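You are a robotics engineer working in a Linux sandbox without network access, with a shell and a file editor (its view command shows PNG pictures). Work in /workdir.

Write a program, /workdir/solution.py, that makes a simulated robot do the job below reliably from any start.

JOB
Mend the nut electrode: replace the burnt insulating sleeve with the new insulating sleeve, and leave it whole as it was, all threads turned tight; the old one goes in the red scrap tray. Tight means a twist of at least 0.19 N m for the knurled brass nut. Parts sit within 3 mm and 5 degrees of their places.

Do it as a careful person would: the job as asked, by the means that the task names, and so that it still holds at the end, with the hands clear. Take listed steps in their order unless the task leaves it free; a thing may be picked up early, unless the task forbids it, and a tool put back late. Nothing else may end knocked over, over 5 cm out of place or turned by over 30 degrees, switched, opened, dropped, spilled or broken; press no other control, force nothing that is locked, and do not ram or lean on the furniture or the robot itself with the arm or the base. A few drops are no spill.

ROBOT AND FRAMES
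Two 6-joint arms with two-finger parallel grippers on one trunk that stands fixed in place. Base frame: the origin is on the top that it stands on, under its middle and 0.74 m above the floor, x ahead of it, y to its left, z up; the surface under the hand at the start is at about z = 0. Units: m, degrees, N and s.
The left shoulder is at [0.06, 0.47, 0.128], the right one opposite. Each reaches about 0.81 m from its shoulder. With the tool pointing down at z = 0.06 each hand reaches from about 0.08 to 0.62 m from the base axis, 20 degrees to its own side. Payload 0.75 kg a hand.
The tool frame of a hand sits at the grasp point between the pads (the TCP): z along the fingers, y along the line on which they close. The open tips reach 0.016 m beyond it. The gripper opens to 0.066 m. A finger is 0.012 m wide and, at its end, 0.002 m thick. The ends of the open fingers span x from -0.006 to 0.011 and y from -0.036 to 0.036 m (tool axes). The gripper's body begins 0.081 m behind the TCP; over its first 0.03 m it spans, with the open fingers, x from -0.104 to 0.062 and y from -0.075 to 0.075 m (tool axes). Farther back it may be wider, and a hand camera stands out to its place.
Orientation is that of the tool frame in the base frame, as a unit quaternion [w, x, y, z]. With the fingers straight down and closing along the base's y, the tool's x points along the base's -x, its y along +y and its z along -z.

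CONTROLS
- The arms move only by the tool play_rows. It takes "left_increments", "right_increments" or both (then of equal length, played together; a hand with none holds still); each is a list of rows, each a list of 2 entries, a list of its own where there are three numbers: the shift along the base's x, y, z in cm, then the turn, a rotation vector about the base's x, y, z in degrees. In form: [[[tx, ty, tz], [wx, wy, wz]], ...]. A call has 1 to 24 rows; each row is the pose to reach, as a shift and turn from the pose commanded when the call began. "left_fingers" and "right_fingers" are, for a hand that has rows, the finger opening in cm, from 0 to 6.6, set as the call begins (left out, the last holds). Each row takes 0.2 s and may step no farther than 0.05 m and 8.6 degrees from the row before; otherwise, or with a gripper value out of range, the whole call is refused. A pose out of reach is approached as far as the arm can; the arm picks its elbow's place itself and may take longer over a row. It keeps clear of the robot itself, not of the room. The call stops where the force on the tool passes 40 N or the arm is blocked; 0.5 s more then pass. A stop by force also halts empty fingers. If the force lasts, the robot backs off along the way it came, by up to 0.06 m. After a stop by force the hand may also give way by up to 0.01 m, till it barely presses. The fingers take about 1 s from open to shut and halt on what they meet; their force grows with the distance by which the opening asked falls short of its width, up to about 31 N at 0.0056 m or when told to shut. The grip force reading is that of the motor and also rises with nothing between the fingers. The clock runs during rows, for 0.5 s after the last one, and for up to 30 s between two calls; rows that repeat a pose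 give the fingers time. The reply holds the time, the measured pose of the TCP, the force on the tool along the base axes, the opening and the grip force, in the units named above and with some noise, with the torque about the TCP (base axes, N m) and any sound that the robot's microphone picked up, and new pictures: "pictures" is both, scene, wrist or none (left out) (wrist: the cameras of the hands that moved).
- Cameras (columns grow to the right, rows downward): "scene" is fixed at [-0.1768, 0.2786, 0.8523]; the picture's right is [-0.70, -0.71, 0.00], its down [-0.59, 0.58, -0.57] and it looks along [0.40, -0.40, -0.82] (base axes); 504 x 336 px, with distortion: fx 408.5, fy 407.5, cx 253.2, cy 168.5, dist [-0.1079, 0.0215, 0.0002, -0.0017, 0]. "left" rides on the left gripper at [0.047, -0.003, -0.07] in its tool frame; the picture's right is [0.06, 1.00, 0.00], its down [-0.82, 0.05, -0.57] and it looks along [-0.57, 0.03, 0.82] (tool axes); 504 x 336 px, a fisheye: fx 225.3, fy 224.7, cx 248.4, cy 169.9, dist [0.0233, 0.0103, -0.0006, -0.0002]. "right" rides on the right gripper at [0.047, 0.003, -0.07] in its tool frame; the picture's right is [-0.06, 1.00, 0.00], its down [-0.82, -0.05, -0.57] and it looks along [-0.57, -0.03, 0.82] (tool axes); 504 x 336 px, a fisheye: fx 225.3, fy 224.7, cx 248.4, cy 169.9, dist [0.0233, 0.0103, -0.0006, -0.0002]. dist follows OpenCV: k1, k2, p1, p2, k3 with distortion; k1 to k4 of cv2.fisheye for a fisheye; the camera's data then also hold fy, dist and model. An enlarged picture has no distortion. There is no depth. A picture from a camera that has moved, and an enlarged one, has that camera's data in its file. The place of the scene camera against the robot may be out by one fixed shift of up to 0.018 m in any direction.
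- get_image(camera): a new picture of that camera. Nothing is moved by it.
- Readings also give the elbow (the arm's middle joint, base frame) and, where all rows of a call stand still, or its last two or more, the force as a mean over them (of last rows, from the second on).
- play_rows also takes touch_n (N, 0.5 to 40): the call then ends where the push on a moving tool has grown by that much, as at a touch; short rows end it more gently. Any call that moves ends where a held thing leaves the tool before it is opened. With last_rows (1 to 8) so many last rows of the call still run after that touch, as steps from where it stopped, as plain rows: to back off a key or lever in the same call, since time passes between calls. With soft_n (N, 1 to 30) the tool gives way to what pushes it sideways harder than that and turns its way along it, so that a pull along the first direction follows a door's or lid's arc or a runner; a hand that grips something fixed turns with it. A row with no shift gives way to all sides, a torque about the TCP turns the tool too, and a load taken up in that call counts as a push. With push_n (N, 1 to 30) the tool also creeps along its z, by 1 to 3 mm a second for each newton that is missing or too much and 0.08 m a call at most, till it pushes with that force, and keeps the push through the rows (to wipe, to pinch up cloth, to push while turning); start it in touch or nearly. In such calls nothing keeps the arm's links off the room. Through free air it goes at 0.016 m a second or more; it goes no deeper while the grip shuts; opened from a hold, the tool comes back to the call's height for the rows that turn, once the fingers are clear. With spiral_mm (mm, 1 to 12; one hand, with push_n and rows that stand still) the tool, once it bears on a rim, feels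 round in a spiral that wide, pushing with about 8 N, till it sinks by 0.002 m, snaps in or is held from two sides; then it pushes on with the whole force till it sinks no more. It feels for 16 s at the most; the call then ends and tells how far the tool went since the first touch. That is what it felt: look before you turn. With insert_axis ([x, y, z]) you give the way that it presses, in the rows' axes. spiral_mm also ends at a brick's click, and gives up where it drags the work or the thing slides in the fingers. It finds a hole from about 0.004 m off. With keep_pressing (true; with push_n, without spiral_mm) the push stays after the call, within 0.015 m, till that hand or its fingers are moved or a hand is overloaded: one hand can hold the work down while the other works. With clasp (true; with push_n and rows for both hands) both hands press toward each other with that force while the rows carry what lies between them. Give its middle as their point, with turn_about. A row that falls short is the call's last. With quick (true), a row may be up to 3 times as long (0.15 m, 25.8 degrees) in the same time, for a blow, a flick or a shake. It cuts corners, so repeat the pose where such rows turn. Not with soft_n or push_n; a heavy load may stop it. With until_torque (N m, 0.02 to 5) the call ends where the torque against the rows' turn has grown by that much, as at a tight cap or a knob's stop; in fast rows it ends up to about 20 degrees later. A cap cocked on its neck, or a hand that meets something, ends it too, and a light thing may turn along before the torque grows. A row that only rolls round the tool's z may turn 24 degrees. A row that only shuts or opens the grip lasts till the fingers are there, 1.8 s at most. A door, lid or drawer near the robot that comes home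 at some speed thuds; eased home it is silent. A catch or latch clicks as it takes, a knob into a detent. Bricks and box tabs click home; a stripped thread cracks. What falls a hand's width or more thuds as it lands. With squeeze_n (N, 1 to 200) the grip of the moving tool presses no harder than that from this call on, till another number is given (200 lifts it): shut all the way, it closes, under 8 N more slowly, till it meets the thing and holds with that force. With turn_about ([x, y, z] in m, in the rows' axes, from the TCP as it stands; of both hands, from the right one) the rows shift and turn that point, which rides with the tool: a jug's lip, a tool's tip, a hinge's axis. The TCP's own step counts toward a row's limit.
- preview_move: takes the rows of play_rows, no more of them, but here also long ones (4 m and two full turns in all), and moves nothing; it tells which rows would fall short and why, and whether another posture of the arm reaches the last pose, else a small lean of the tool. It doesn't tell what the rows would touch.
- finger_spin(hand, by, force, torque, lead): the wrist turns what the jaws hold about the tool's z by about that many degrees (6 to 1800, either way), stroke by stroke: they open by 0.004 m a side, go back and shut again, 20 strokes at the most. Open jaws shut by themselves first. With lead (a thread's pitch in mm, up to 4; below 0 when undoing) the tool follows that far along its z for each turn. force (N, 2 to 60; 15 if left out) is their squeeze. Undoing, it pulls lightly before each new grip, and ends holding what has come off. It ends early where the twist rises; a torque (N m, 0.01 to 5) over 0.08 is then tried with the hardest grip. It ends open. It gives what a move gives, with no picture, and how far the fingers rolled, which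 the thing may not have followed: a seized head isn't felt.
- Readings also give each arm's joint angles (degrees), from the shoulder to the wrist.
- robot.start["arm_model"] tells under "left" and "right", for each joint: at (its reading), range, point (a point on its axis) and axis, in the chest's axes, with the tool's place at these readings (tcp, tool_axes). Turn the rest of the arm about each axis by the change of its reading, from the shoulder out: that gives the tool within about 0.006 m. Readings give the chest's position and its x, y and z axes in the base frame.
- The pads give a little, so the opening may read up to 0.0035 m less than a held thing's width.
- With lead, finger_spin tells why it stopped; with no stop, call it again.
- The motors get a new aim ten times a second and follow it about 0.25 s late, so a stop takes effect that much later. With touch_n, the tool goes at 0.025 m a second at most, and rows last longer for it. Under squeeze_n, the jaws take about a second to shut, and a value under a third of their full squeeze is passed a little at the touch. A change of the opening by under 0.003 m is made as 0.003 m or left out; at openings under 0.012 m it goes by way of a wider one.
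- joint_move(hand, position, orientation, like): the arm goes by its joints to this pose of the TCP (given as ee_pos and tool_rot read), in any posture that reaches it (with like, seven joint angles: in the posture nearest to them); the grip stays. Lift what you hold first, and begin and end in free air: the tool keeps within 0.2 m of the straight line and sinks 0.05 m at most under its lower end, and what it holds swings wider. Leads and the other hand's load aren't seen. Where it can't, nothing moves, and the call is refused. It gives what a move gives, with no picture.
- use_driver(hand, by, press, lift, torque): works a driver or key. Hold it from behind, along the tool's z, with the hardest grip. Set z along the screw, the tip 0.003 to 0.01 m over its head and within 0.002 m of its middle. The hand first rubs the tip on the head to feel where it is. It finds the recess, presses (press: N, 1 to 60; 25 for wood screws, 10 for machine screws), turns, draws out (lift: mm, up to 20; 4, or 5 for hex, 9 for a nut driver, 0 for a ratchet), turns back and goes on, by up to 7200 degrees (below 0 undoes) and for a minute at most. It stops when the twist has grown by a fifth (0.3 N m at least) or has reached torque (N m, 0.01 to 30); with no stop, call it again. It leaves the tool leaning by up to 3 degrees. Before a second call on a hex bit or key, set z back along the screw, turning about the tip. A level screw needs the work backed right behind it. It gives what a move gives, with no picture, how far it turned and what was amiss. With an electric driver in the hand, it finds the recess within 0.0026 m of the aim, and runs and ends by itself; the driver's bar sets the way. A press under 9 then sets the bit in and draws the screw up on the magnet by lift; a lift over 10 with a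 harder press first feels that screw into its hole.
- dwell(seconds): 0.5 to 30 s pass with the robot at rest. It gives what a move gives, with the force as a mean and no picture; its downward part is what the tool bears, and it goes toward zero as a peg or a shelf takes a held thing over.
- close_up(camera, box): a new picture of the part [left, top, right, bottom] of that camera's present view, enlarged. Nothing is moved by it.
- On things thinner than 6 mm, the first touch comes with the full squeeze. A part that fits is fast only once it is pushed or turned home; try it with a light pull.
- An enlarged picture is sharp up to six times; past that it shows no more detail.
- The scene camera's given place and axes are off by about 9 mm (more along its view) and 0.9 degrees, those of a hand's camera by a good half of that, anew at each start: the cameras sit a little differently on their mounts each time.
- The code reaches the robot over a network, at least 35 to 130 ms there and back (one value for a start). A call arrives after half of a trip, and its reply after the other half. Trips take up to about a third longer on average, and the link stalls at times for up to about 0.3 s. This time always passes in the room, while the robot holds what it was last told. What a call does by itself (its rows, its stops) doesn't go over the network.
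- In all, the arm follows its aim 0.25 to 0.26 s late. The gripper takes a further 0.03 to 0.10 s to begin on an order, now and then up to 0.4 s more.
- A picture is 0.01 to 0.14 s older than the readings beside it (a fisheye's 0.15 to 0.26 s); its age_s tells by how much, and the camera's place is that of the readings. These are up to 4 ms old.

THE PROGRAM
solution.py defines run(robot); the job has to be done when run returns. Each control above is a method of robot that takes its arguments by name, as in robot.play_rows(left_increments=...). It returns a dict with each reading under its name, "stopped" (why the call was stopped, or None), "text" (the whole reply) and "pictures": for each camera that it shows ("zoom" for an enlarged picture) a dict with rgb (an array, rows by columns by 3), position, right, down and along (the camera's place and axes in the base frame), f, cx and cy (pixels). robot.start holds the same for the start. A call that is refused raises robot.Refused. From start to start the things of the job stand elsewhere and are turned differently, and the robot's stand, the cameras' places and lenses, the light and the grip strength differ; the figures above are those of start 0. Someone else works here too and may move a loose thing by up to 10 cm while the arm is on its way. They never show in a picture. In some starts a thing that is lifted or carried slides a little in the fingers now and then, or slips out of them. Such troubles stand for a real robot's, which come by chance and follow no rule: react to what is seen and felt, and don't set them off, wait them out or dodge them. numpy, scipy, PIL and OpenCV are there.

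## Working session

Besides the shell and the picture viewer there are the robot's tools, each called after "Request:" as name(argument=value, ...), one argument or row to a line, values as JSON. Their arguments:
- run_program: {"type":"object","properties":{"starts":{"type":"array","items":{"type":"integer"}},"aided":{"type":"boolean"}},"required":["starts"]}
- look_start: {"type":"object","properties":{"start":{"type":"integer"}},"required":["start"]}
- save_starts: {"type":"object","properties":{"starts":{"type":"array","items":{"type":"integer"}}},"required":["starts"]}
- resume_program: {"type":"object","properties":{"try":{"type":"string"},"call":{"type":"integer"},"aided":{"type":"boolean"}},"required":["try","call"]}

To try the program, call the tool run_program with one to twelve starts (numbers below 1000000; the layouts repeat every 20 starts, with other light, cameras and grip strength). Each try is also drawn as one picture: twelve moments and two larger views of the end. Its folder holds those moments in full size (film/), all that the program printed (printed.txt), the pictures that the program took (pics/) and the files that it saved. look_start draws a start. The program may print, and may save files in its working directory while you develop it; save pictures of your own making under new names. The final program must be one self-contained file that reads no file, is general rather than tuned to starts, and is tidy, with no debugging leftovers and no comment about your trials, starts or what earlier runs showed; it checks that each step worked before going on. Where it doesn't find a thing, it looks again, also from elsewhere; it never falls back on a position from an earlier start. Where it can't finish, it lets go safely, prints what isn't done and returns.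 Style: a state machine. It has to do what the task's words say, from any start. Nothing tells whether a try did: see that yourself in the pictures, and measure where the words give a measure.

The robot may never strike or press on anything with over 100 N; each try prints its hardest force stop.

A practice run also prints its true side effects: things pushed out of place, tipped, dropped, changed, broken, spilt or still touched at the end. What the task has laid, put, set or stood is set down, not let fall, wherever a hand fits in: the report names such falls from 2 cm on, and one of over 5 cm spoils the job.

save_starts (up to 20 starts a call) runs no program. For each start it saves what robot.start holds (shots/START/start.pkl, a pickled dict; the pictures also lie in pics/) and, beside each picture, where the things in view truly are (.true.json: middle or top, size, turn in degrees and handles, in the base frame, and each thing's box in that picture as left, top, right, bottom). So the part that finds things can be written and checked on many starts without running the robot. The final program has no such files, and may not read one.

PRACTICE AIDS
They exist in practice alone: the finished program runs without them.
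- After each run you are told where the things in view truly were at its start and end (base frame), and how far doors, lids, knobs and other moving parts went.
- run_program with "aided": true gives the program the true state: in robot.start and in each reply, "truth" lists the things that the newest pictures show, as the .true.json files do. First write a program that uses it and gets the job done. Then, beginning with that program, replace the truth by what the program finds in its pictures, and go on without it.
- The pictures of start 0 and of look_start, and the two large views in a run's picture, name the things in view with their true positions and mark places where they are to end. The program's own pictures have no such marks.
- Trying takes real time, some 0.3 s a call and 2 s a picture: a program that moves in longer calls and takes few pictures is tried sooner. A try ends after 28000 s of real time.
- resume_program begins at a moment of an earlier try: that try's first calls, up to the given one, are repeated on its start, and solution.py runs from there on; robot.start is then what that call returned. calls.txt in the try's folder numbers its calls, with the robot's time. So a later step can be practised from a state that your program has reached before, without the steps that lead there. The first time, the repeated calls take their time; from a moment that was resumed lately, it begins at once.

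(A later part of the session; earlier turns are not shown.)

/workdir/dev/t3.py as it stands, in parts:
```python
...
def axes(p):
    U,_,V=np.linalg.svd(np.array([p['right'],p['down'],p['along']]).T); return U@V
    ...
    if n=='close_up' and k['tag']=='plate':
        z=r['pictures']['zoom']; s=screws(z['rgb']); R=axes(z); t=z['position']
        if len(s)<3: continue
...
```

View /tmp/a.png

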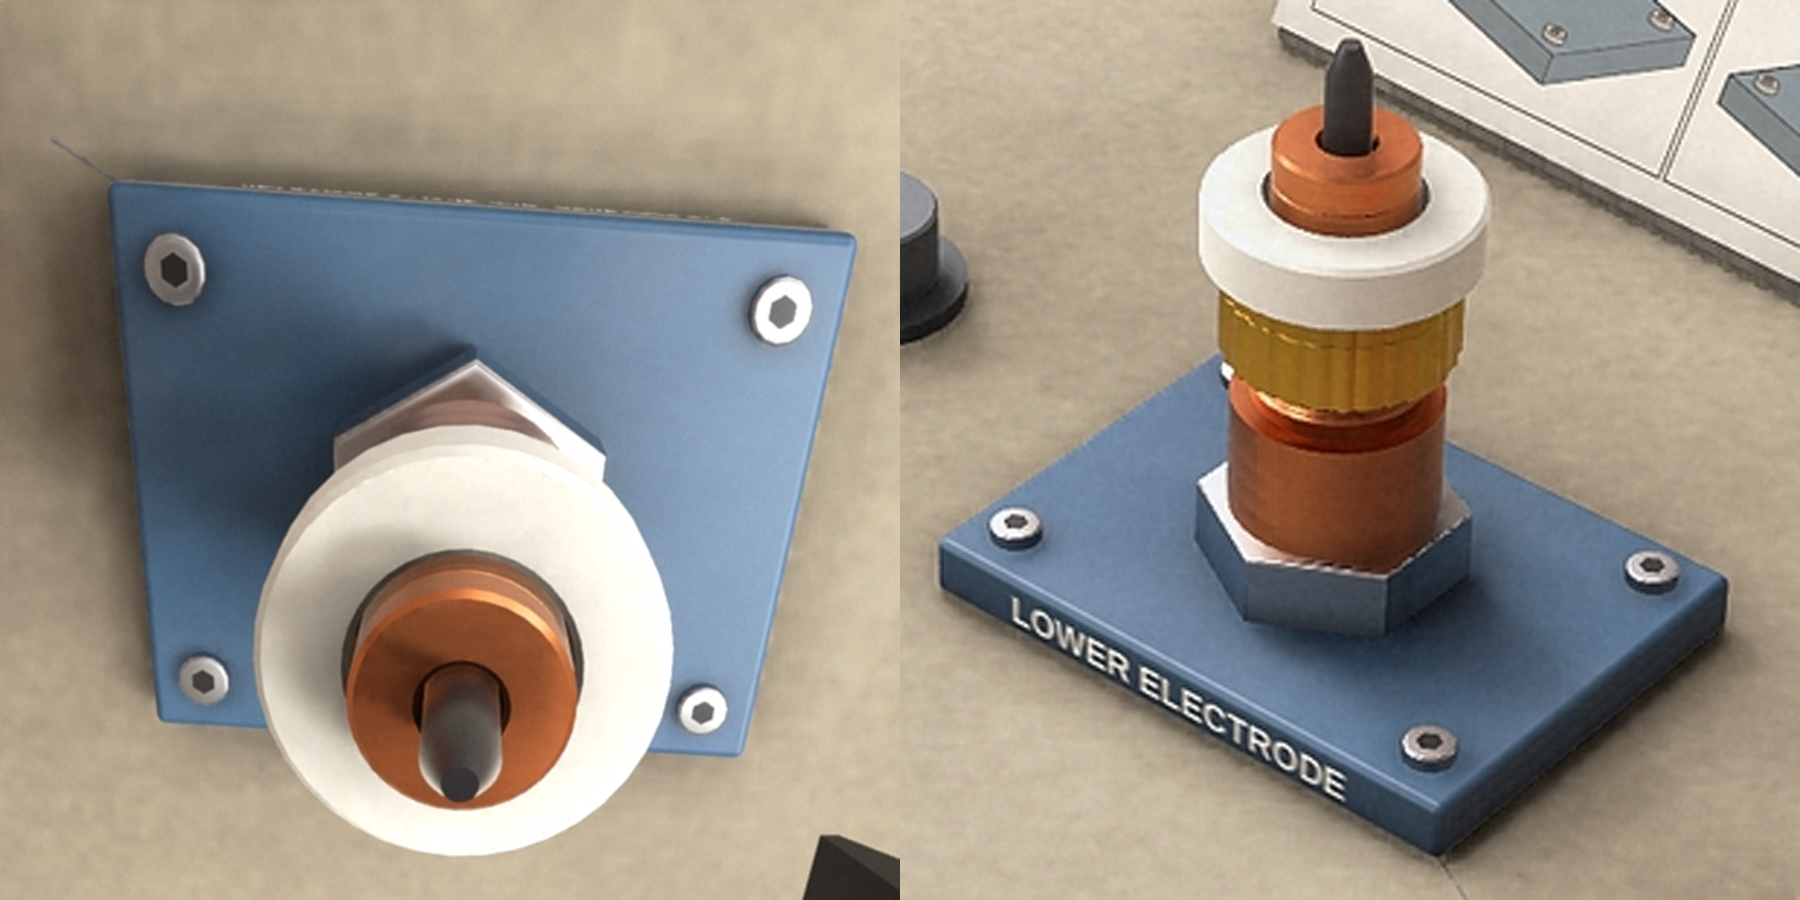

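```bash
cd /workdir; mkdir -p src; cat > src/00_head.py <<'EOF'
import cv2
import numpy as np
from scipy.spatial import ConvexHull
from scipy.spatial.transform import Rotation

MM = 0.001
DEG = np.pi / 180
UP = np.array([0.0, 0.0, 1.0])


# ---------------------------------------------------------------- rigid motions

def frame(place=(0, 0, 0), axes=None):
    pose = np.eye(4)
    pose[:3, 3] = place
    if axes is not None:
        pose[:3, :3] = axes
    return pose


def turn(vector):
    return Rotation.from_rotvec(vector).as_matrix()


def turn_vector(axes):
    return Rotation.from_matrix(axes).as_rotvec()


def inverse(pose):
    return frame(-pose[:3, :3].T @ pose[:3, 3], pose[:3, :3].T)


def carry(pose, points):
    return np.asarray(points, float) @ pose[:3, :3].T + pose[:3, 3]


def shifted(pose, shift):
    return frame(pose[:3, 3] + shift, pose[:3, :3])


def nudged(pose, step):
    """The pose after a shift and a turn about its own origin, both in the outer axes."""
    return frame(pose[:3, 3] + step[:3], turn(step[3:]) @ pose[:3, :3])


def step_between(start, end):
    return np.r_[end[:3, 3] - start[:3, 3], turn_vector(end[:3, :3] @ start[:3, :3].T)]


def unit(vectors):
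    return vectors / (np.linalg.norm(vectors, axis=-1, keepdims=True) + 1e-12)


def swing(a, b):
    """The smallest rotation that takes direction a to direction b."""
    axis = np.cross(a, b)
    return turn(unit(axis) * np.arctan2(np.linalg.norm(axis), np.dot(a, b)))


def lean(pose):
    return np.arccos(np.clip(pose[2, 2], -1, 1))

EOF
cat > src/10_shapes.py <<'EOF'

# ---------------------------------------------------------------- solid shapes

class Lathe:
    """A solid of revolution. Its profile runs anticlockwise through (radius, height) in mm;
    a third entry of 0 marks a corner that shows no edge."""

    def __init__(self, profile, at=(0, 0)):
        self.a = np.array([p[:2] for p in profile], float) * MM
        self.b = np.roll(self.a, -1, axis=0)
        self.crisp = [p[0] > 0 and (len(p) < 3 or bool(p[2])) for p in profile]
        self.normal = unit((self.b - self.a)[:, ::-1] * [1, -1])
        self.at = np.array([at[0], at[1], 0.0]) * MM

    def outline(self, eye, spacing):
        """Points on its edges and silhouette, their tangents, and the way out of the solid."""
        eye = eye - self.at
        pieces = []
        for i, (a, b) in enumerate(zip(self.a, self.b)):
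            if self.crisp[i]:
                count = max(12, int(2 * np.pi * a[0] / spacing))
                angle = np.arange(count) * 2 * np.pi / count
                radial = np.c_[np.cos(angle), np.sin(angle), np.zeros(count)]
                out = unit(self.normal[i] + self.normal[i - 1])
                pieces.append((radial * a[0] + UP * a[1], np.cross(UP, radial),
                               radial * out[0] + UP * out[1]))
            nr, nz = self.normal[i]
            count = int(np.linalg.norm(b - a) / spacing)
            if nr > 0.3 and count:
                cosine = (nr * a[0] + nz * (a[1] - eye[2])) / (nr * np.hypot(*eye[:2]) + 1e-12)
                for side in (1, -1) if abs(cosine) < 1 else ():
                    angle = np.arctan2(eye[1], eye[0]) + side * np.arccos(cosine)
                    basis = np.array([[np.cos(angle), np.sin(angle), 0], UP])
                    along = (np.arange(count)[:, None] + 0.5) / count
                    pieces.append(((a + along * (b - a)) @ basis,
                                   np.tile(unit(b - a) @ basis, (count, 1)),
                                   np.tile(self.normal[i] @ basis, (count, 1))))
        points, tangents, outward = (np.vstack(p) for p in zip(*pieces))
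        return points + self.at, tangents, outward

    def hides(self, eye, points):
        eye = eye - self.at
        ray = points - self.at - eye
        hidden = np.zeros(len(points), bool)
        flat2 = ray[:, 0] ** 2 + ray[:, 1] ** 2
        flat1 = ray[:, :2] @ eye[:2]
        flat0 = eye[:2] @ eye[:2]
        with np.errstate(all="ignore"):
            for (r0, z0), (r1, z1) in zip(self.a, self.b):
                if abs(z1 - z0) < 1e-5:
                    t = (z0 - eye[2]) / ray[:, 2]
                    radius = np.sqrt(flat2 * t * t + 2 * flat1 * t + flat0)
                    hidden |= (t > 0) & (t < 1) & (radius >= min(r0, r1)) & (radius <= max(r0, r1))
                elif max(r0, r1) > 0:
                    slope = (r1 - r0) / (z1 - z0)
                    base, rate = r0 + slope * (eye[2] - z0), slope * ray[:, 2]
                    qa, qb, qc = flat2 - rate ** 2, flat1 - base * rate, flat0 - base ** 2
                    root = np.sqrt(qb * qb - qa * qc)
                    for t in ((-qb - root) / qa, (-qb + root) / qa):
                        z = eye[2] + t * ray[:, 2]
                        hidden |= (t > 0) & (t < 1) & (z >= min(z0, z1)) & (z <= max(z0, z1))
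        return hidden


class Block:
    """A convex solid, given by its corners in mm and by the index pairs of the edges it shows."""

    def __init__(self, corners, edges=()):
        self.corners = np.array(corners, float) * MM
        self.faces = ConvexHull(self.corners).equations
        self.edges = edges

    def outline(self, eye, spacing):
        pieces = [(np.zeros((0, 3)),) * 3]
        for i, j in self.edges:
            a, b = self.corners[i], self.corners[j]
            count = max(1, int(np.linalg.norm(b - a) / spacing))
            along = 0.05 + 0.9 * (np.arange(count)[:, None] + 0.5) / count
            touching = np.abs(self.faces @ np.r_[(a + b) / 2, 1]) < 2e-5
            out = unit(self.faces[touching, :3].sum(0))
            pieces.append((a + along * (b - a), np.tile(unit(b - a), (count, 1)),
                           np.tile(out, (count, 1))))
        return tuple(np.vstack(p) for p in zip(*pieces))

    def hides(self, eye, points):
        start = self.faces @ np.r_[eye, 1]
        rate = (points - eye) @ self.faces[:, :3].T
        with np.errstate(all="ignore"):
            t = -start / rate
        enter = np.where(rate < 0, t, 0).max(1)
        leave = np.where(rate >= 0, t, 1).min(1)
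        return np.maximum(enter, 0) < np.minimum(leave, 1)


def prism(polygon, bottom, top, levels=(0, 1)):
    n = len(polygon)
    corners = [(x, y, z) for z in (bottom, top) for x, y in polygon]
    return Block(corners, [(k * n + i, k * n + (i + 1) % n) for k in levels for i in range(n)])


def hexagon(radius, start, at=(0, 0)):
    angles = (start + 60 * np.arange(6)) * DEG
    return np.c_[np.cos(angles), np.sin(angles)] * radius + at


def rectangle(x, y):
    return [(x, y), (-x, y), (-x, -y), (x, -y)]

EOF
cat > src/20_vision.py <<'EOF'

# ---------------------------------------------------------------- pictures and model fitting

class View:
    """A picture with its lens model and the camera's pose as the robot reads it."""

    def __init__(self, picture):
        self.rgb = np.asarray(picture["rgb"])
        self.size = np.array(self.rgb.shape[1::-1])
        self.f = np.array([picture["f"], picture.get("fy", picture["f"])], float)
        self.centre = np.array([picture["cx"], picture["cy"]], float)
        self.model = picture.get("model")
        self.dist = np.array(picture.get("dist", ()), float)
        u, _, v = np.linalg.svd(np.array([picture[k] for k in ("right", "down", "along")]).T)
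        self.pose = frame(picture["position"], u @ v)
        smooth = cv2.GaussianBlur(self.rgb.astype(np.float32), (0, 0), 0.7)
        red, green, blue = np.log(smooth + 25).transpose(2, 0, 1)
        self.tones = np.dstack([(red + green + blue) / 3, red - blue, 2 * green - red - blue])

    def project(self, points):
        points = np.atleast_2d(points)
        if self.model == "fisheye":
            radius = np.hypot(points[:, 0], points[:, 1]) + 1e-12
            angle = np.arctan2(radius, points[:, 2])
            bent = angle * np.polyval(np.r_[self.dist[::-1], 1], angle ** 2)
            flat = points[:, :2] * (bent / radius)[:, None]
        else:
            flat = points[:, :2] / np.maximum(points[:, 2:], 1e-4)
            if self.model == "radial":
                square = (flat ** 2).sum(1, keepdims=True)
                flat = flat * (1 + self.dist[0] * square + self.dist[1] * square ** 2)
        return flat * self.f + self.centre

    def rays(self, pixels):
        flat = (np.atleast_2d(pixels) - self.centre) / self.f
        bent = np.linalg.norm(flat, axis=1, keepdims=True) + 1e-12
        factors = {"fisheye": self.dist, "radial": self.dist[:2]}.get(self.model, np.zeros(1))
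        plain = bent
        for _ in range(8):
            plain = bent / np.polyval(np.r_[factors[::-1], 1], plain ** 2)
        angle = plain if self.model == "fisheye" else np.arctan(plain)
        return np.c_[flat / bent * np.sin(angle), np.cos(angle)]

    def inside(self, pixels, margin=0):
        return ((pixels >= margin) & (pixels <= self.size - 1 - margin)).all(-1)

    def sample(self, image, pixels):
        pixels = pixels.astype(np.float32)
        return cv2.remap(image, pixels[..., 0], pixels[..., 1], cv2.INTER_LINEAR,
                         borderMode=cv2.BORDER_REPLICATE)


def hidden_by(solids, points):
    """Which points (camera frame) lie behind any of the (shapes, pose) solids."""
    hidden = np.zeros(len(points), bool)
    for shapes, pose in solids:
        back = inverse(pose)
        local = carry(back, points)
        for shape in shapes:
            hidden |= shape.hides(back[:3, 3], local)
    return hidden


def visible_edges(view, shapes, pose, others, gap=5):
    """The model's visible edge points in the camera frame, with their pixels and normals."""
    spacing = max(gap * np.linalg.norm(pose[:3, 3]) / view.f[0], 0.5 * MM)
    eye = inverse(pose)[:3, 3]
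    points, tangents, outward = (np.vstack(p) for p in zip(*(s.outline(eye, spacing) for s in shapes)))
    probes = carry(pose, points + outward * 0.1 * MM)
    points, tangents = carry(pose, points), tangents @ pose[:3, :3].T
    pixels = view.project(points)
    seen = view.inside(pixels, 4) & (points[:, 2] > 0.01)
    seen[seen] = ~hidden_by([(shapes, pose)] + list(others), probes[seen])
    along = unit(view.project(points + tangents * 0.01 * MM) - pixels)
    return points[seen], pixels[seen], along[seen, ::-1] * [1, -1], seen


def edge_offsets(view, pixels, normals, reach):
    """For each point, the offset along its normal of the likeliest edge, and that edge's strength."""
    steps = np.arange(-reach - 1.5, reach + 1.6, 0.5)
    lines = pixels[:, None] + steps[None, :, None] * normals[:, None]
    side = (normals[:, ::-1] * [1, -1])[:, None]
    tones = sum(view.sample(view.tones, lines + k * side) for k in (-1.5, 0, 1.5)) / 3
    slope = np.linalg.norm(tones[:, 2:] - tones[:, :-2], axis=2)
    before, middle, after = slope[:, :-2], slope[:, 1:-1], slope[:, 2:]
    steps = steps[2:-2]
    peak = (middle >= before) & (middle > after)
    score = peak * np.sqrt(middle) * np.exp(-(steps / reach) ** 2)
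    at = np.arange(len(pixels)), score.argmax(1)
    shift = 0.25 * (after[at] - before[at]) / (2 * middle[at] - before[at] - after[at] + 1e-9)
    return steps[at[1]] + np.clip(shift, -0.25, 0.25), middle[at] * peak[at]


def best_shift(view, pixels, normals, reach):
    """The shift in pixels that lays the model's edges best on the picture's, and how well."""
    shrink = max(1.0, reach / 14)
    tones = cv2.GaussianBlur(view.tones, (0, 0), 0.7 * shrink)
    across, down = (cv2.Sobel(tones, cv2.CV_32F, *d, scale=shrink / 8) for d in ((1, 0), (0, 1)))
    xx, xy, yy = (across ** 2).sum(2), (across * down).sum(2), (down ** 2).sum(2)
    field = np.dstack([xx - yy, 2 * xy]) / (xx + yy + 0.02 ** 2)[..., None]
    steps = np.arange(-reach, reach + 0.1, shrink)
    shifts = np.dstack(np.meshgrid(steps, steps)).reshape(-1, 2)
    places = pixels[:, None] + shifts[None]
    doubled = np.c_[normals[:, 0] ** 2 - normals[:, 1] ** 2, 2 * normals[:, 0] * normals[:, 1]]
    scores = ((view.sample(field, places) * doubled[:, None]).sum(2) * view.inside(places)).mean(0)
    return shifts[scores.argmax()], scores.max()


def spread(shift, tilt, axes=np.eye(3)):
    """The information matrix of a pose known to these shifts and turns along the given axes."""
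    scaled = np.kron(np.eye(2), axes) / np.r_[np.ones(3) * shift, np.ones(3) * tilt]
    return scaled @ scaled.T


def pixel_jacobian(view, points, normals, origin):
    here = view.project(points)
    rate = np.stack([((view.project(points + 1e-6 * e) - here) * normals).sum(1) / 1e-6
                     for e in np.eye(3)], axis=1)
    return np.c_[rate, np.cross(points - origin, rate)]


def fit_model(view, shapes, guess, trust, others=(), search=0.0, start=None):
    """Fit a model's edges to a picture. All poses are in the camera frame; trust is the
    information matrix of the guess. Returns the pose and the share of edges that were found."""
    pose = guess if start is None else start
    scale = view.f[0] / np.linalg.norm(pose[:3, 3])
    if search * scale > 3:
        points, pixels, normals, _ = visible_edges(view, shapes, pose, others)
        if len(points) < 15:
            return guess, 0.0
        shift, _ = best_shift(view, pixels, normals, search * scale)
        middle = points.mean(0)
        ray = view.rays(view.project(middle) + shift)[0]
        pose = shifted(pose, ray * np.linalg.norm(middle) - middle)
    for reach in (10, 7, 5, 4, 3, 2.5, 2, 2):
        points, pixels, normals, _ = visible_edges(view, shapes, pose, others)
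        if len(points) < 15:
            return guess, 0.0
        offsets, strength = edge_offsets(view, pixels, normals, reach)
        jacobian = pixel_jacobian(view, points, normals, pose[:3, 3])
        clear = strength ** 2 / (strength ** 2 + 0.04 ** 2)
        pull = trust @ step_between(pose, guess)
        step = np.zeros(6)
        for _ in range(4):
            weights = clear / (1 + ((offsets - jacobian @ step) / (0.35 * reach)) ** 2) ** 2
            weights /= (0.5 * reach) ** 2
            step = np.linalg.solve(jacobian.T * weights @ jacobian + trust,
                                   jacobian.T * weights @ offsets + pull)
        pose = nudged(pose, step)
    return pose, float(np.mean((np.abs(offsets - jacobian @ step) < 1.2) & (strength > 0.015)))

EOF
cat > dev/common.py <<'EOF'
import glob,pickle,sys
for _f in sorted(glob.glob('/workdir/src/*.py')): exec(compile(open(_f).read(),_f,'exec'))
np.set_printoptions(precision=3, suppress=True, linewidth=170)
def draw(view,items,scale=2,others=()):
    im=cv2.resize(view.rgb[:,:,::-1],None,fx=scale,fy=scale,interpolation=cv2.INTER_CUBIC)
    for i,(shapes,pose) in enumerate(items):
        _,px,n,_=visible_edges(view,shapes,pose,[x for j,x in enumerate(items) if j!=i]+list(others),gap=4)
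        for p in (px+0.5)*scale-0.5: cv2.circle(im,(int(p[0]*16),int(p[1]*16)),12,[(0,255,0),(255,0,255),(0,0,255),(255,255,0),(255,0,0)][i%5],-1,cv2.LINE_AA,4)
    return im
def grid(ims,cols,out='/tmp/a.png',size=None):
    if size: ims=[cv2.resize(i,None,fx=size/max(i.shape[:2]),fy=size/max(i.shape[:2]),interpolation=cv2.INTER_AREA) for i in ims]
    H=max(i.shape[0] for i in ims); W=max(i.shape[1] for i in ims)
    ims=[cv2.copyMakeBorder(i,0,H-i.shape[0],0,W-i.shape[1],0) for i in ims]
    while len(ims)%cols: ims.append(ims[0]*0)
    cv2.imwrite(out,np.vstack([np.hstack(ims[i:i+cols]) for i in range(0,len(ims),cols)]))
def calibrate(build,P,free,obs,iters=(5,4,3,2.5,2,2),sig=1.0):
    """obs: list of dict(view, pose, trust, others, [key]); joint fit of shape parameters and poses"""
    P=dict(P); P0=dict(P)
    for reach in iters:
        n=len(free); H=np.eye(n)/sig**2; g=np.array([(P0[k]-P[k])/sig**2 for k in free]); keep=[]; rs=[]
        for o in obs:
            v=o['view']; b=(lambda Q:build(Q,o)); oth=o.get('others',[])
            pts,px,nr,seen=visible_edges(v,b(P),o['pose'],oth)
            off,st=edge_offsets(v,px,nr,reach)
            J=pixel_jacobian(v,pts,nr,o['pose'][:3,3])
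            sp=max(5*np.linalg.norm(o['pose'][:3,3])/v.f[0],0.5*MM); eye=inverse(o['pose'])[:3,3]
            S=[]
            for k in free:
                for e in (1e-5,-1e-5):
                    Q=dict(P); Q[k]+=e
                    q=np.vstack([s.outline(eye,sp)[0] for s in b(Q)])
                    if len(q)==len(seen): break
                S.append(((v.project(carry(o['pose'],q[seen]))-px)*nr).sum(1)/e)
            S=np.array(S).T
            w=st**2/(st**2+0.04**2)/(1+(off/(0.35*reach))**2)**2/(0.5*reach)**2
            A=J.T*w@J+o['trust']; B=J.T*w@S; a=J.T*w@off+o['trust']@step_between(o['pose'],o.setdefault('guess',o['pose']))
            Ai=np.linalg.inv(A); H+=S.T*w@S-B.T@Ai@B; g+=S.T*w@off-B.T@Ai@a; keep.append((Ai,B,a))
            rs.append(np.mean((np.abs(off)<1.2)&(st>0.015))); o['support']=rs[-1]
        d=np.linalg.solve(H,g)
        for k,x in zip(free,d): P[k]+=x
        for o,(Ai,B,a) in zip(obs,keep): o['pose']=nudged(o['pose'],Ai@(a-B@d))
        print('reach',reach,'support %.3f min %.3f'%(np.mean(rs),min(rs)))
    sd=np.sqrt(np.diag(np.linalg.inv(H)))
    print({k:(round(float(P[k]),2),round(float(s),2)) for k,s in zip(free,sd)})
    return P
EOF
cat > dev/c1.py <<'EOF'
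exec(open('/workdir/dev/common.py').read())
P=dict(px=45,py=60,pz=12,sx=35,sy=50,sz=14.3,sr=4.3,kr=2.1,hr=25.4,hz=24,br=19,rr=26,rz=93,ri=15,hdr=13,hdz=104,tz=124,tr=1.7,pr=4.5)
def build(P,o=None):
    s=[prism(rectangle(P['px'],P['py']),0,P['pz']),prism(hexagon(P['hr'],0),P['pz'],P['hz'],(1,)),
       Lathe([(0,P['hz']),(P['br'],P['hz']),(P['br'],50),(0,50)])]
    for x,y in rectangle(P['sx'],P['sy']):
        s+=[Lathe([(0,P['pz']),(P['sr'],P['pz'],0),(P['sr'],P['sz']-0.5),(P['sr']-0.7,P['sz'],0),(0,P['sz'])],(x,y)),prism(hexagon(P['kr'],0,(x,y)),P['sz']-1,P['sz']+0.02,(1,))]
    s+=[Lathe([(P['ri'],80),(P['rr'],80),(P['rr'],P['rz']-0.6),(P['rr']-0.8,P['rz'],0),(P['ri'],P['rz'])]),
        Lathe([(5.5,80),(P['hdr'],80),(P['hdr'],P['hdz']-1),(P['hdr']-1,P['hdz'],0),(5.5,P['hdz'])]),
        Lathe([(0,90),(P['pr'],90),(P['pr'],117,0),(P['tr'],P['tz']),(0,P['tz'])])]
    return s
L=pickle.load(open('runs/004_start8/log.pkl','rb'))
E=frame([0.25,0.02,0]); obs=[]
import time
for i,(n,k,r,c) in enumerate(L):
    if n=='close_up' and k['tag']=='plate' and i<100:
        v=View(r['pictures']['zoom']); g=inverse(v.pose)@E; t=time.time()
        p,s=fit_model(v,build(P),g,spread(0.01,2*DEG),search=0.015)
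        obs.append(dict(view=v,pose=p,trust=spread(0.03,5*DEG),i=i,h=k['camera'],q=L[i-1][2][k['camera']+'_joint angles']))
        print(i,round(s,2),round(time.time()-t,2),end='; ')
grid([draw(o['view'],[(build(P),o['pose'])],1.5) for o in obs[1:3]+obs[31:33]],2)
pickle.dump([(o['i'],o['pose']) for o in obs],open('/tmp/o.pkl','wb'))
EOF
python3 dev/c1.py
```

```text
3 0.81 0.14; 5 0.64 0.14; 7 0.6 0.12; 9 0.57 0.11; 11 0.56 0.13; 13 0.55 0.12; 15 0.66 0.12; 17 0.45 0.13; 19 0.67 0.13; 21 0.71 0.12; 23 0.72 0.12; 25 0.71 0.12; 27 0.65 0.12; 29 0.55 0.12; 31 0.59 0.11; 33 0.65 0.11; 35 0.5 0.12; 37 0.61 0.11; 39 0.55 0.13; 41 0.57 0.12; 43 0.7 0.11; 45 0.64 0.12; 47 0.74 0.12; 49 0.65 0.11; 51 0.68 0.12; 53 0.58 0.12; 55 0.7 0.13; 57 0.64 0.12; 59 0.54 0.12; 61 0.63 0.12; 76 0.72 0.11; 78 0.6 0.13; 80 0.61 0.13; 82 0.74 0.12; 84 0.69 0.13; 86 0.72 0.12; 88 0.66 0.12; 90 0.69 0.12; 92 0.79 0.12; 94 0.82 0.12; 96 0.81 0.12; 98 0.74 0.11; 
```

View /tmp/a.png

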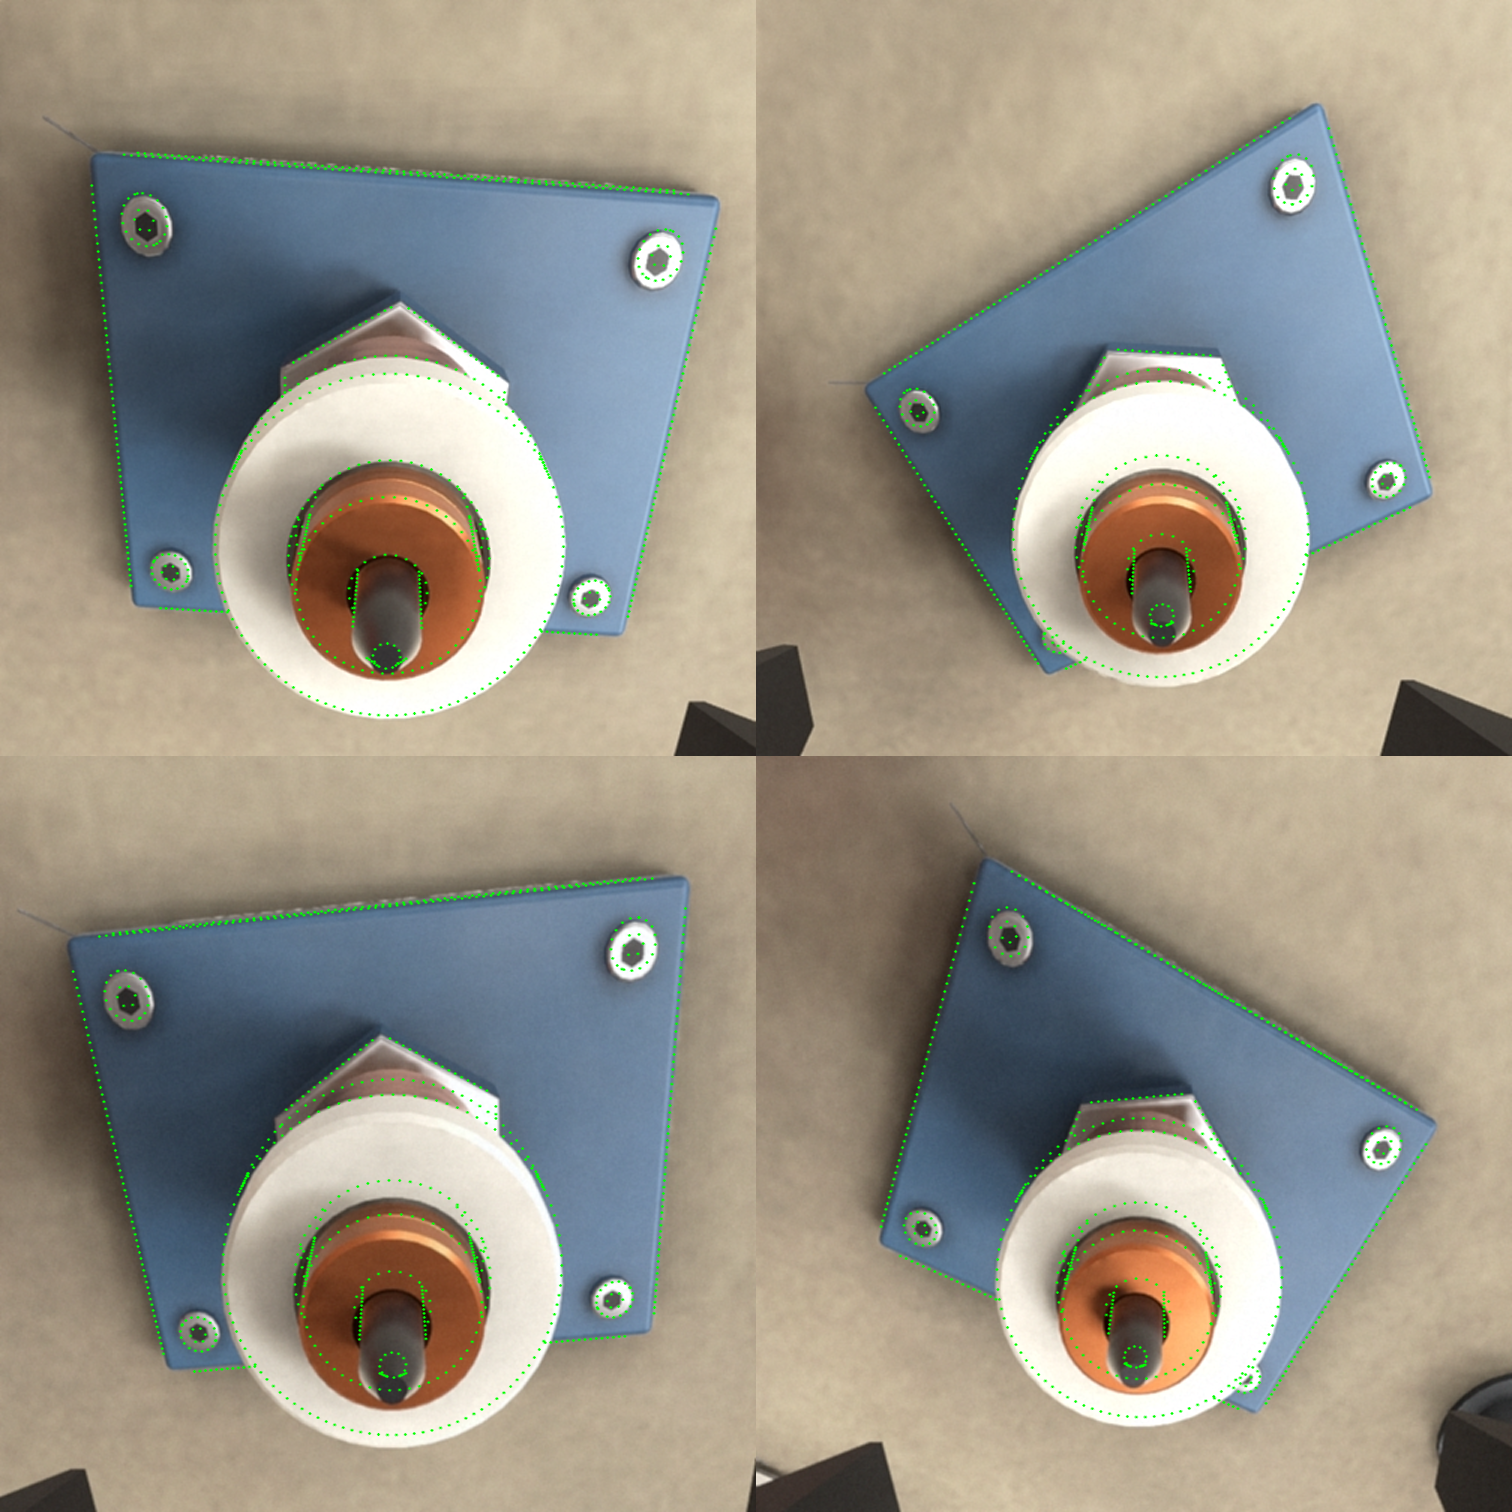

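```bash
cd /workdir; python3 - <<'EOF'
s=open('src/10_shapes.py').read()
a=s.index('class Block:'); b=s.index('    def hides(self, eye, points):\n        start')
s=s[:a]+'''class Block:
    """A convex solid, given by its corners in mm and by the index pairs of the edges it shows.
    With a rounding it is that much bigger, and only its silhouette counts."""

    def __init__(self, corners, edges=(), rounding=0.0):
        self.corners = np.array(corners, float) * MM
        self.faces = ConvexHull(self.corners).equations
        self.edges = edges
        self.rounding = rounding * MM

    def outline(self, eye, spacing):
        pieces = [(np.zeros((0, 3)),) * 3]
        for i, j in self.edges:
            a, b = self.corners[i], self.corners[j]
            touching = self.faces[np.abs(self.faces @ np.r_[(a + b) / 2, 1]) < 1e-6]
            out = unit(touching[:, :3].sum(0))
            if self.rounding:
                facing = touching @ np.r_[eye, 1] > 0
                if facing.all() or not facing.any():
                    continue
                grazed = unit(np.cross(b - a, eye - a))
                out = grazed * np.sign(grazed @ out)
            count = max(2, int(np.linalg.norm(b - a) / spacing))
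            along = 0.05 + 0.9 * (np.arange(count)[:, None] + 0.5) / count
            pieces.append((a + along * (b - a) + out * self.rounding,
                           np.tile(unit(b - a), (count, 1)), np.tile(out, (count, 1))))
        return tuple(np.vstack(p) for p in zip(*pieces))

'''+s[b:]
s=s.replace('''def prism(polygon, bottom, top, levels=(0, 1)):''','''def prism(polygon, bottom, top, levels=(0, 1), rounding=0.0):''')
s=s.replace('''    return Block(corners, [(k * n + i, k * n + (i + 1) % n) for k in levels for i in range(n)])''','''    edges = [(k * n + i, k * n + (i + 1) % n) for k in levels for i in range(n)]
    return Block(corners, edges, rounding)''')
s=s.replace("max(12, int(2 * np.pi","max(16, int(2 * np.pi")
open('src/10_shapes.py','w').write(s)
EOF
cat > dev/c1.py <<'EOF'
exec(open('/workdir/dev/common.py').read())
P=dict(px=45,py=60,pz=12,ro=1.2,sx=35,sy=50,sz=14.5,sr=4.3,kr=2.1,hr=25.4,hz=24,br=19,rr=26,rz=93,rb=80,ri=15,rz2=93,hdr=13,hdz=104,hdi=5.5,tz=124,tr=1.7,pr=4.5)
def base(P):
    ro=P['ro']
    s=[prism(rectangle(P['px']-ro,P['py']-ro),ro,P['pz']-ro,rounding=ro),prism(hexagon(P['hr'],0),P['pz'],P['hz'],(1,)),
       Lathe([(0,P['hz']),(P['br'],P['hz']),(P['br'],50),(0,50)])]
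    for x,y in rectangle(P['sx'],P['sy']):
        s+=[Lathe([(0,P['pz']),(P['sr'],P['pz'],0),(P['sr'],P['sz']-0.5),(P['sr']-0.7,P['sz'],0),(0,P['sz'])],(x,y)),prism(hexagon(P['kr'],0,(x,y)),P['sz']-1,P['sz']+0.02,(1,))]
    return s
def top(P):
    return [Lathe([(P['ri'],80),(P['rr'],P['rb']),(P['rr'],P['rz']-0.6),(P['rr']-0.8,P['rz'],0),(P['ri'],P['rz2'])]),
        Lathe([(5.5,80),(P['hdr'],80),(P['hdr'],P['hdz']-1),(P['hdr']-1,P['hdz'],0),(P['hdi'],P['hdz'])]),
        Lathe([(0,90),(P['pr'],90),(P['pr'],117,0),(P['tr'],P['tz']),(0,P['tz'])])]
def build(P,o=None): return base(P)+top(P)
L=pickle.load(open('runs/004_start8/log.pkl','rb'))
E=frame([0.25,0.02,0]); obs=[]
for i,(n,k,r,c) in enumerate(L):
    if n=='close_up' and k['tag']=='plate' and i<100:
        v=View(r['pictures']['zoom']); g=inverse(v.pose)@E
        p,s=fit_model(v,base(P),g,spread(0.01,2*DEG),[(top(P),g)],search=0.015)
        p2,s2=fit_model(v,top(P),p,spread(0.002,0.3*DEG),[],search=0.008)
        a=carry(p,[0,0,0.012]); b=carry(p2,[0,0,0.1]); R=swing(p[:3,2],unit(b-a))@p[:3,:3]
        p3,s3=fit_model(v,build(P),g,spread(0.01,2*DEG),start=frame(a-R[:,2]*0.012,R))
        obs.append(dict(view=v,pose=p3,trust=spread(0.03,5*DEG),i=i,h=k['camera'],q=L[i-1][2][k['camera']+'_joint angles']))
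        print(i,round(s,2),round(s2,2),round(s3,2),end='; ')
P=calibrate(build,P,[k for k in P if k not in('py','tz')],obs,iters=(5,4,3,3,2.5,2,2,2))
for o in obs:
    C=E@inverse(o['pose']); d=step_between(o['view'].pose,C)
    pb,_=fit_model(o['view'],base(P),o['pose'],spread(0.03,5*DEG),[(top(P),o['pose'])])
    print(o['i'],o['h'][0],d[:3]*1000,d[3:]/DEG,o['q'],'base only',np.round(step_between(o['pose'],pb)[3:]/DEG,2))
pickle.dump([(o['i'],o['h'],o['q'],o['view'].pose,E@inverse(o['pose'])) for o in obs],open('/tmp/o.pkl','wb'))
grid([draw(o['view'],[(build(P),o['pose'])],1.5) for o in obs[2:3]+obs[31:32]],2)
EOF
python3 dev/c1.py
```

```text
3 0.69 0.77 0.75; 5 0.68 0.7 0.67; 7 0.67 0.7 0.74; 9 0.65 0.69 0.72; 11 0.66 0.72 0.72; 13 0.62 0.66 0.68; 15 0.62 0.74 0.75; 17 0.58 0.5 0.71; 19 0.65 0.73 0.74; 21 0.66 0.73 0.75; 23 0.64 0.75 0.77; 25 0.64 0.75 0.75; 27 0.64 0.71 0.72; 29 0.62 0.65 0.65; 31 0.54 0.58 0.53; 33 0.63 0.72 0.73; 35 0.69 0.64 0.66; 37 0.62 0.69 0.74; 39 0.69 0.76 0.68; 41 0.63 0.67 0.73; 43 0.65 0.79 0.74; 45 0.63 0.73 0.73; 47 0.67 0.8 0.72; 49 0.63 0.68 0.7; 51 0.48 0.61 0.68; 53 0.64 0.68 0.74; 55 0.73 0.71 0.74; 57 0.63 0.66 0.72; 59 0.6 0.69 0.72; 61 0.63 0.7 0.72; 76 0.73 0.76 0.73; 78 0.64 0.65 0.64; 80 0.71 0.75 0.68; 82 0.69 0.77 0.74; 84 0.7 0.77 0.77; 86 0.63 0.81 0.76; 88 0.54 0.34 0.44; 90 0.69 0.74 0.71; 92 0.71 0.83 0.78; 94 0.68 0.86 0.77; 96 0.69 0.86 0.76; 98 0.71 0.78 0.76; reach 5 support 0.673 min 0.409
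reach 4 support 0.794 min 0.472
reach 3 support 0.876 min 0.482
reach 3 support 0.910 min 0.462
reach 2.5 support 0.920 min 0.469
reach 2 support 0.923 min 0.485
reach 2 support 0.923 min 0.480
reach 2 support 0.920 min 0.490
{'px': (44.89, 0.01), 'pz': (12.86, 0.33), 'ro': (2.68, 0.32), 'sx': (34.02, 0.01), 'sy': (49.03, 0.02), 'sz': (15.4, 0.13), 'sr': (4.73, 0.01), 'kr': (2.26, 0.01), 'hr': (25.86, 0.02), 'hz': (25.39, 0.18), 'br': (18.97, 0.07), 'rr': (26.13, 0.02), 'rz': (92.91, 0.05), 'rb': (81.56, 0.1), 'ri': (14.96, 0.02), 'rz2': (93.37, 0.07), 'hdr': (13.49, 0.01), 'hdz': (104.12, 0.04), 'hdi': (5.64, 0.01), 'tr': (1.97, 0.01), 'pr': (4.56, 0.01)}
3 l [-5.185 -1.192 -4.196] [-1.002 -1.024 -0.38 ] [67.4, 26.2, 0.0, 64.2, -0.9, 90.4, 97.3] base only [-0.14  0.21  0.13]
5 l [-2.839 -0.367 -4.46 ] [-1.106 -1.036 -0.373] [67.4, 26.4, 0.0, 63.9, -0.5, 89.5, 67.6] base only [-0.35  0.1   0.1 ]
7 l [-0.94  -0.857 -5.127] [-1.216 -1.149 -0.331] [67.3, 26.4, 0.0, 64.0, 0.2, 89.6, 37.2] base only [-0.05  0.12  0.08]
9 l [ 0.9   -2.276 -5.046] [-1.291 -1.159 -0.304] [67.1, 26.5, 0.0, 63.9, 0.6, 90.2, 7.2] base only [0.05 0.11 0.08]
11 l [ 1.401 -4.384 -5.018] [-1.331 -1.087 -0.123] [66.9, 26.7, 0.0, 63.5, 1.0, 90.7, -23.0] base only [0.09 0.12 0.1 ]
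13 l [ 1.109 -6.814 -4.422] [-1.441 -1.005 -0.296] [66.8, 27.1, 0.0, 63.0, 1.2, 91.4, -53.0] base only [ 0.18 -0.04 -0.03]
15 l [-0.474 -8.176 -3.957] [-1.452 -0.873 -0.286] [66.8, 27.9, 0.0, 61.6, 0.8, 92.7, -82.6] base only [ 0.09 -0.12 -0.07]
17 l [ 1.122 -2.882 -5.374] [-1.321 -1.176 -0.339] [66.8, 27.9, 0.0, 66.8, 1.0, 86.3, -0.6] base only [0.08 0.11 0.08]
19 l [ 1.124 -2.74  -5.351] [-1.311 -1.146 -0.273] [66.8, 27.9, 0.0, 57.9, 1.0, 95.9, -0.5] base only [0.12 0.09 0.06]
21 l [ 1.119 -2.295 -5.34 ] [-1.341 -1.139 -0.163] [66.8, 30.1, 0.0, 42.4, 0.9, 108.0, -0.4] base only [0.11 0.11 0.07]
23 l [ 0.948 -2.729 -5.984] [-1.342 -1.07  -0.062] [66.8, 39.3, 0.0, 17.9, 0.9, 123.3, -0.1] base only [0.19 0.16 0.11]
25 l [ 0.778 -2.505 -5.191] [-1.326 -1.135 -0.21 ] [66.8, 29.8, 0.0, 46.8, 0.9, 104.6, -0.1] base only [0.12 0.12 0.08]
27 l [ 1.131 -2.765 -5.205] [-1.312 -1.159 -0.289] [66.8, 27.5, 0.0, 60.4, 0.9, 93.2, -0.1] base only [0.11 0.09 0.07]
29 l [ 1.11  -2.743 -5.041] [-1.34  -1.169 -0.35 ] [66.8, 27.2, 0.0, 69.9, 0.9, 83.6, -0.1] base only [0.08 0.08 0.06]
31 l [-0.061 -5.588 -4.35 ] [-0.506 -1.625 -0.279] [61.8, 31.8, 0.0, 51.8, 0.9, 97.0, -5.0] base only [0.57 0.56 0.49]
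33 l [ 1.133 -2.727 -5.168] [-1.304 -1.145 -0.302] [66.8, 27.0, 0.0, 60.9, 0.9, 93.2, -0.5] base only [0.11 0.08 0.05]
35 l [ 0.787 -2.796 -4.964] [-1.451 -1.055 -0.339] [72.5, 23.0, 0.0, 67.2, 0.9, 90.8, 5.2] base only [0.07 0.08 0.06]
37 l [ 1.137 -2.66  -5.113] [-1.34  -1.144 -0.289] [67.0, 25.5, 0.0, 62.5, 0.9, 92.7, 0.2] base only [0.09 0.11 0.07]
39 l [ 1.76  -2.034 -5.308] [-1.356 -1.272 -0.357] [61.3, 8.0, 0.0, 88.3, 0.9, 84.5, -5.8] base only [-0.02 -0.12 -0.07]
41 l [ 1.178 -2.784 -5.012] [-1.336 -1.161 -0.282] [66.5, 25.6, 0.0, 62.4, 0.9, 92.7, -0.6] base only [0.1  0.07 0.05]
43 l [ 1.05  -2.769 -4.898] [-1.325 -1.119 -0.194] [68.4, 36.4, 0.0, 43.9, 0.9, 100.2, 1.4] base only [0.06 0.02 0.01]
45 l [ 0.992 -2.691 -5.276] [-1.319 -1.159 -0.277] [67.0, 27.5, 0.0, 60.4, 0.9, 93.2, 0.1] base only [0.1  0.1  0.07]
47 l [ 0.586 -0.902 -5.219] [-1.371 -1.042 -0.361] [68.9, 40.7, 0.0, 37.5, -4.8, 116.3, 0.4] base only [0.12 0.13 0.06]
49 l [ 1.286 -2.607 -5.185] [-1.243 -1.213 -0.289] [67.1, 27.5, 0.0, 60.3, 0.7, 93.4, 0.1] base only [0.11 0.07 0.05]
51 l [ 1.477 -7.127 -3.603] [-0.096 -1.253 -0.088] [64.4, 16.9, 0.0, 77.9, 7.6, 73.1, -4.0] base only [1.11 0.51 0.3 ]
53 l [ 1.147 -2.708 -5.157] [-1.32  -1.179 -0.263] [66.5, 25.9, 0.0, 61.5, 1.0, 93.2, -0.1] base only [0.08 0.09 0.06]
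55 l [-0.537 -2.518 -6.587] [-1.261 -1.199  0.077] [61.6, 31.7, 0.0, 53.4, 14.3, 102.4, -2.9] base only [0.06 0.15 0.07]
57 l [ 1.242 -2.784 -5.18 ] [-1.356 -1.147 -0.266] [66.8, 27.9, 0.0, 59.5, 1.1, 94.1, -0.3] base only [0.08 0.1  0.07]
59 l [ 1.875 -3.154 -3.478] [-1.317 -0.928 -0.626] [72.5, 23.2, 0.0, 68.2, -13.3, 85.2, 5.8] base only [0.14 0.09 0.11]
61 l [ 1.016 -2.821 -5.195] [-1.354 -1.171 -0.278] [67.0, 26.0, 0.0, 61.4, 0.8, 93.1, 0.0] base only [0.07 0.1  0.07]
76 r [-7.394  4.45   0.959] [-0.203 -2.726 -0.783] [69.0, 35.8, 0.0, 47.6, -0.8, 96.8, 98.5] base only [-0.17  0.06  0.05]
78 r [-6.954  2.957  1.103] [-0.271 -2.809 -0.803] [69.0, 36.1, 0.0, 47.2, -0.4, 96.5, 69.3] base only [-0.58  0.15  0.17]
80 r [-5.887  0.862  0.787] [-0.209 -3.047 -0.778] [69.0, 36.1, 0.0, 47.2, 0.1, 96.4, 39.4] base only [-0.44  0.26  0.19]
82 r [-4.23  -0.069  1.138] [-0.071 -3.277 -0.741] [68.7, 36.2, 0.0, 47.3, 1.0, 96.9, 8.7] base only [-0.16  0.19  0.11]
84 r [-2.172  0.132  2.687] [ 0.118 -3.356 -0.793] [68.5, 37.1, 0.0, 45.6, 1.4, 98.3, -21.3] base only [-0.21  0.05  0.04]
86 r [-0.649  1.503  3.774] [ 0.248 -3.327 -0.859] [68.5, 38.0, 0.0, 44.1, 1.2, 99.6, -51.1] base only [-0.27 -0.05 -0.03]
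88 r [-0.524  6.156 -5.45 ] [-0.771 -3.471 -0.875] [68.5, 38.9, 0.0, 42.4, 1.0, 100.8, -81.1] base only [-2.85 -0.9  -0.68]
90 r [-3.607  0.174  1.619] [-0.049 -3.351 -0.46 ] [68.5, 37.6, 0.0, 50.6, 1.1, 93.3, 1.1] base only [-0.2   0.1   0.07]
92 r [-4.118  0.066  1.375] [-0.04  -3.22  -1.163] [68.5, 38.9, 0.0, 36.5, 1.1, 105.1, 1.2] base only [-0.21  0.15  0.11]
94 r [-5.222  0.594 -0.257] [ 0.085 -2.997 -1.859] [68.5, 47.2, 0.0, 14.7, 1.2, 118.6, 1.5] base only [-0.19  0.14  0.1 ]
96 r [-5.355 -0.138  1.177] [ 0.062 -2.974 -1.881] [68.4, 47.2, 0.0, 14.7, 1.2, 118.6, 1.5] base only [-0.23  0.15  0.1 ]
98 r [-3.687 -0.143  1.533] [-0.086 -3.32  -0.813] [68.4, 38.1, 0.0, 44.0, 1.3, 99.4, 1.6] base only [-0.2   0.15  0.1 ]
```

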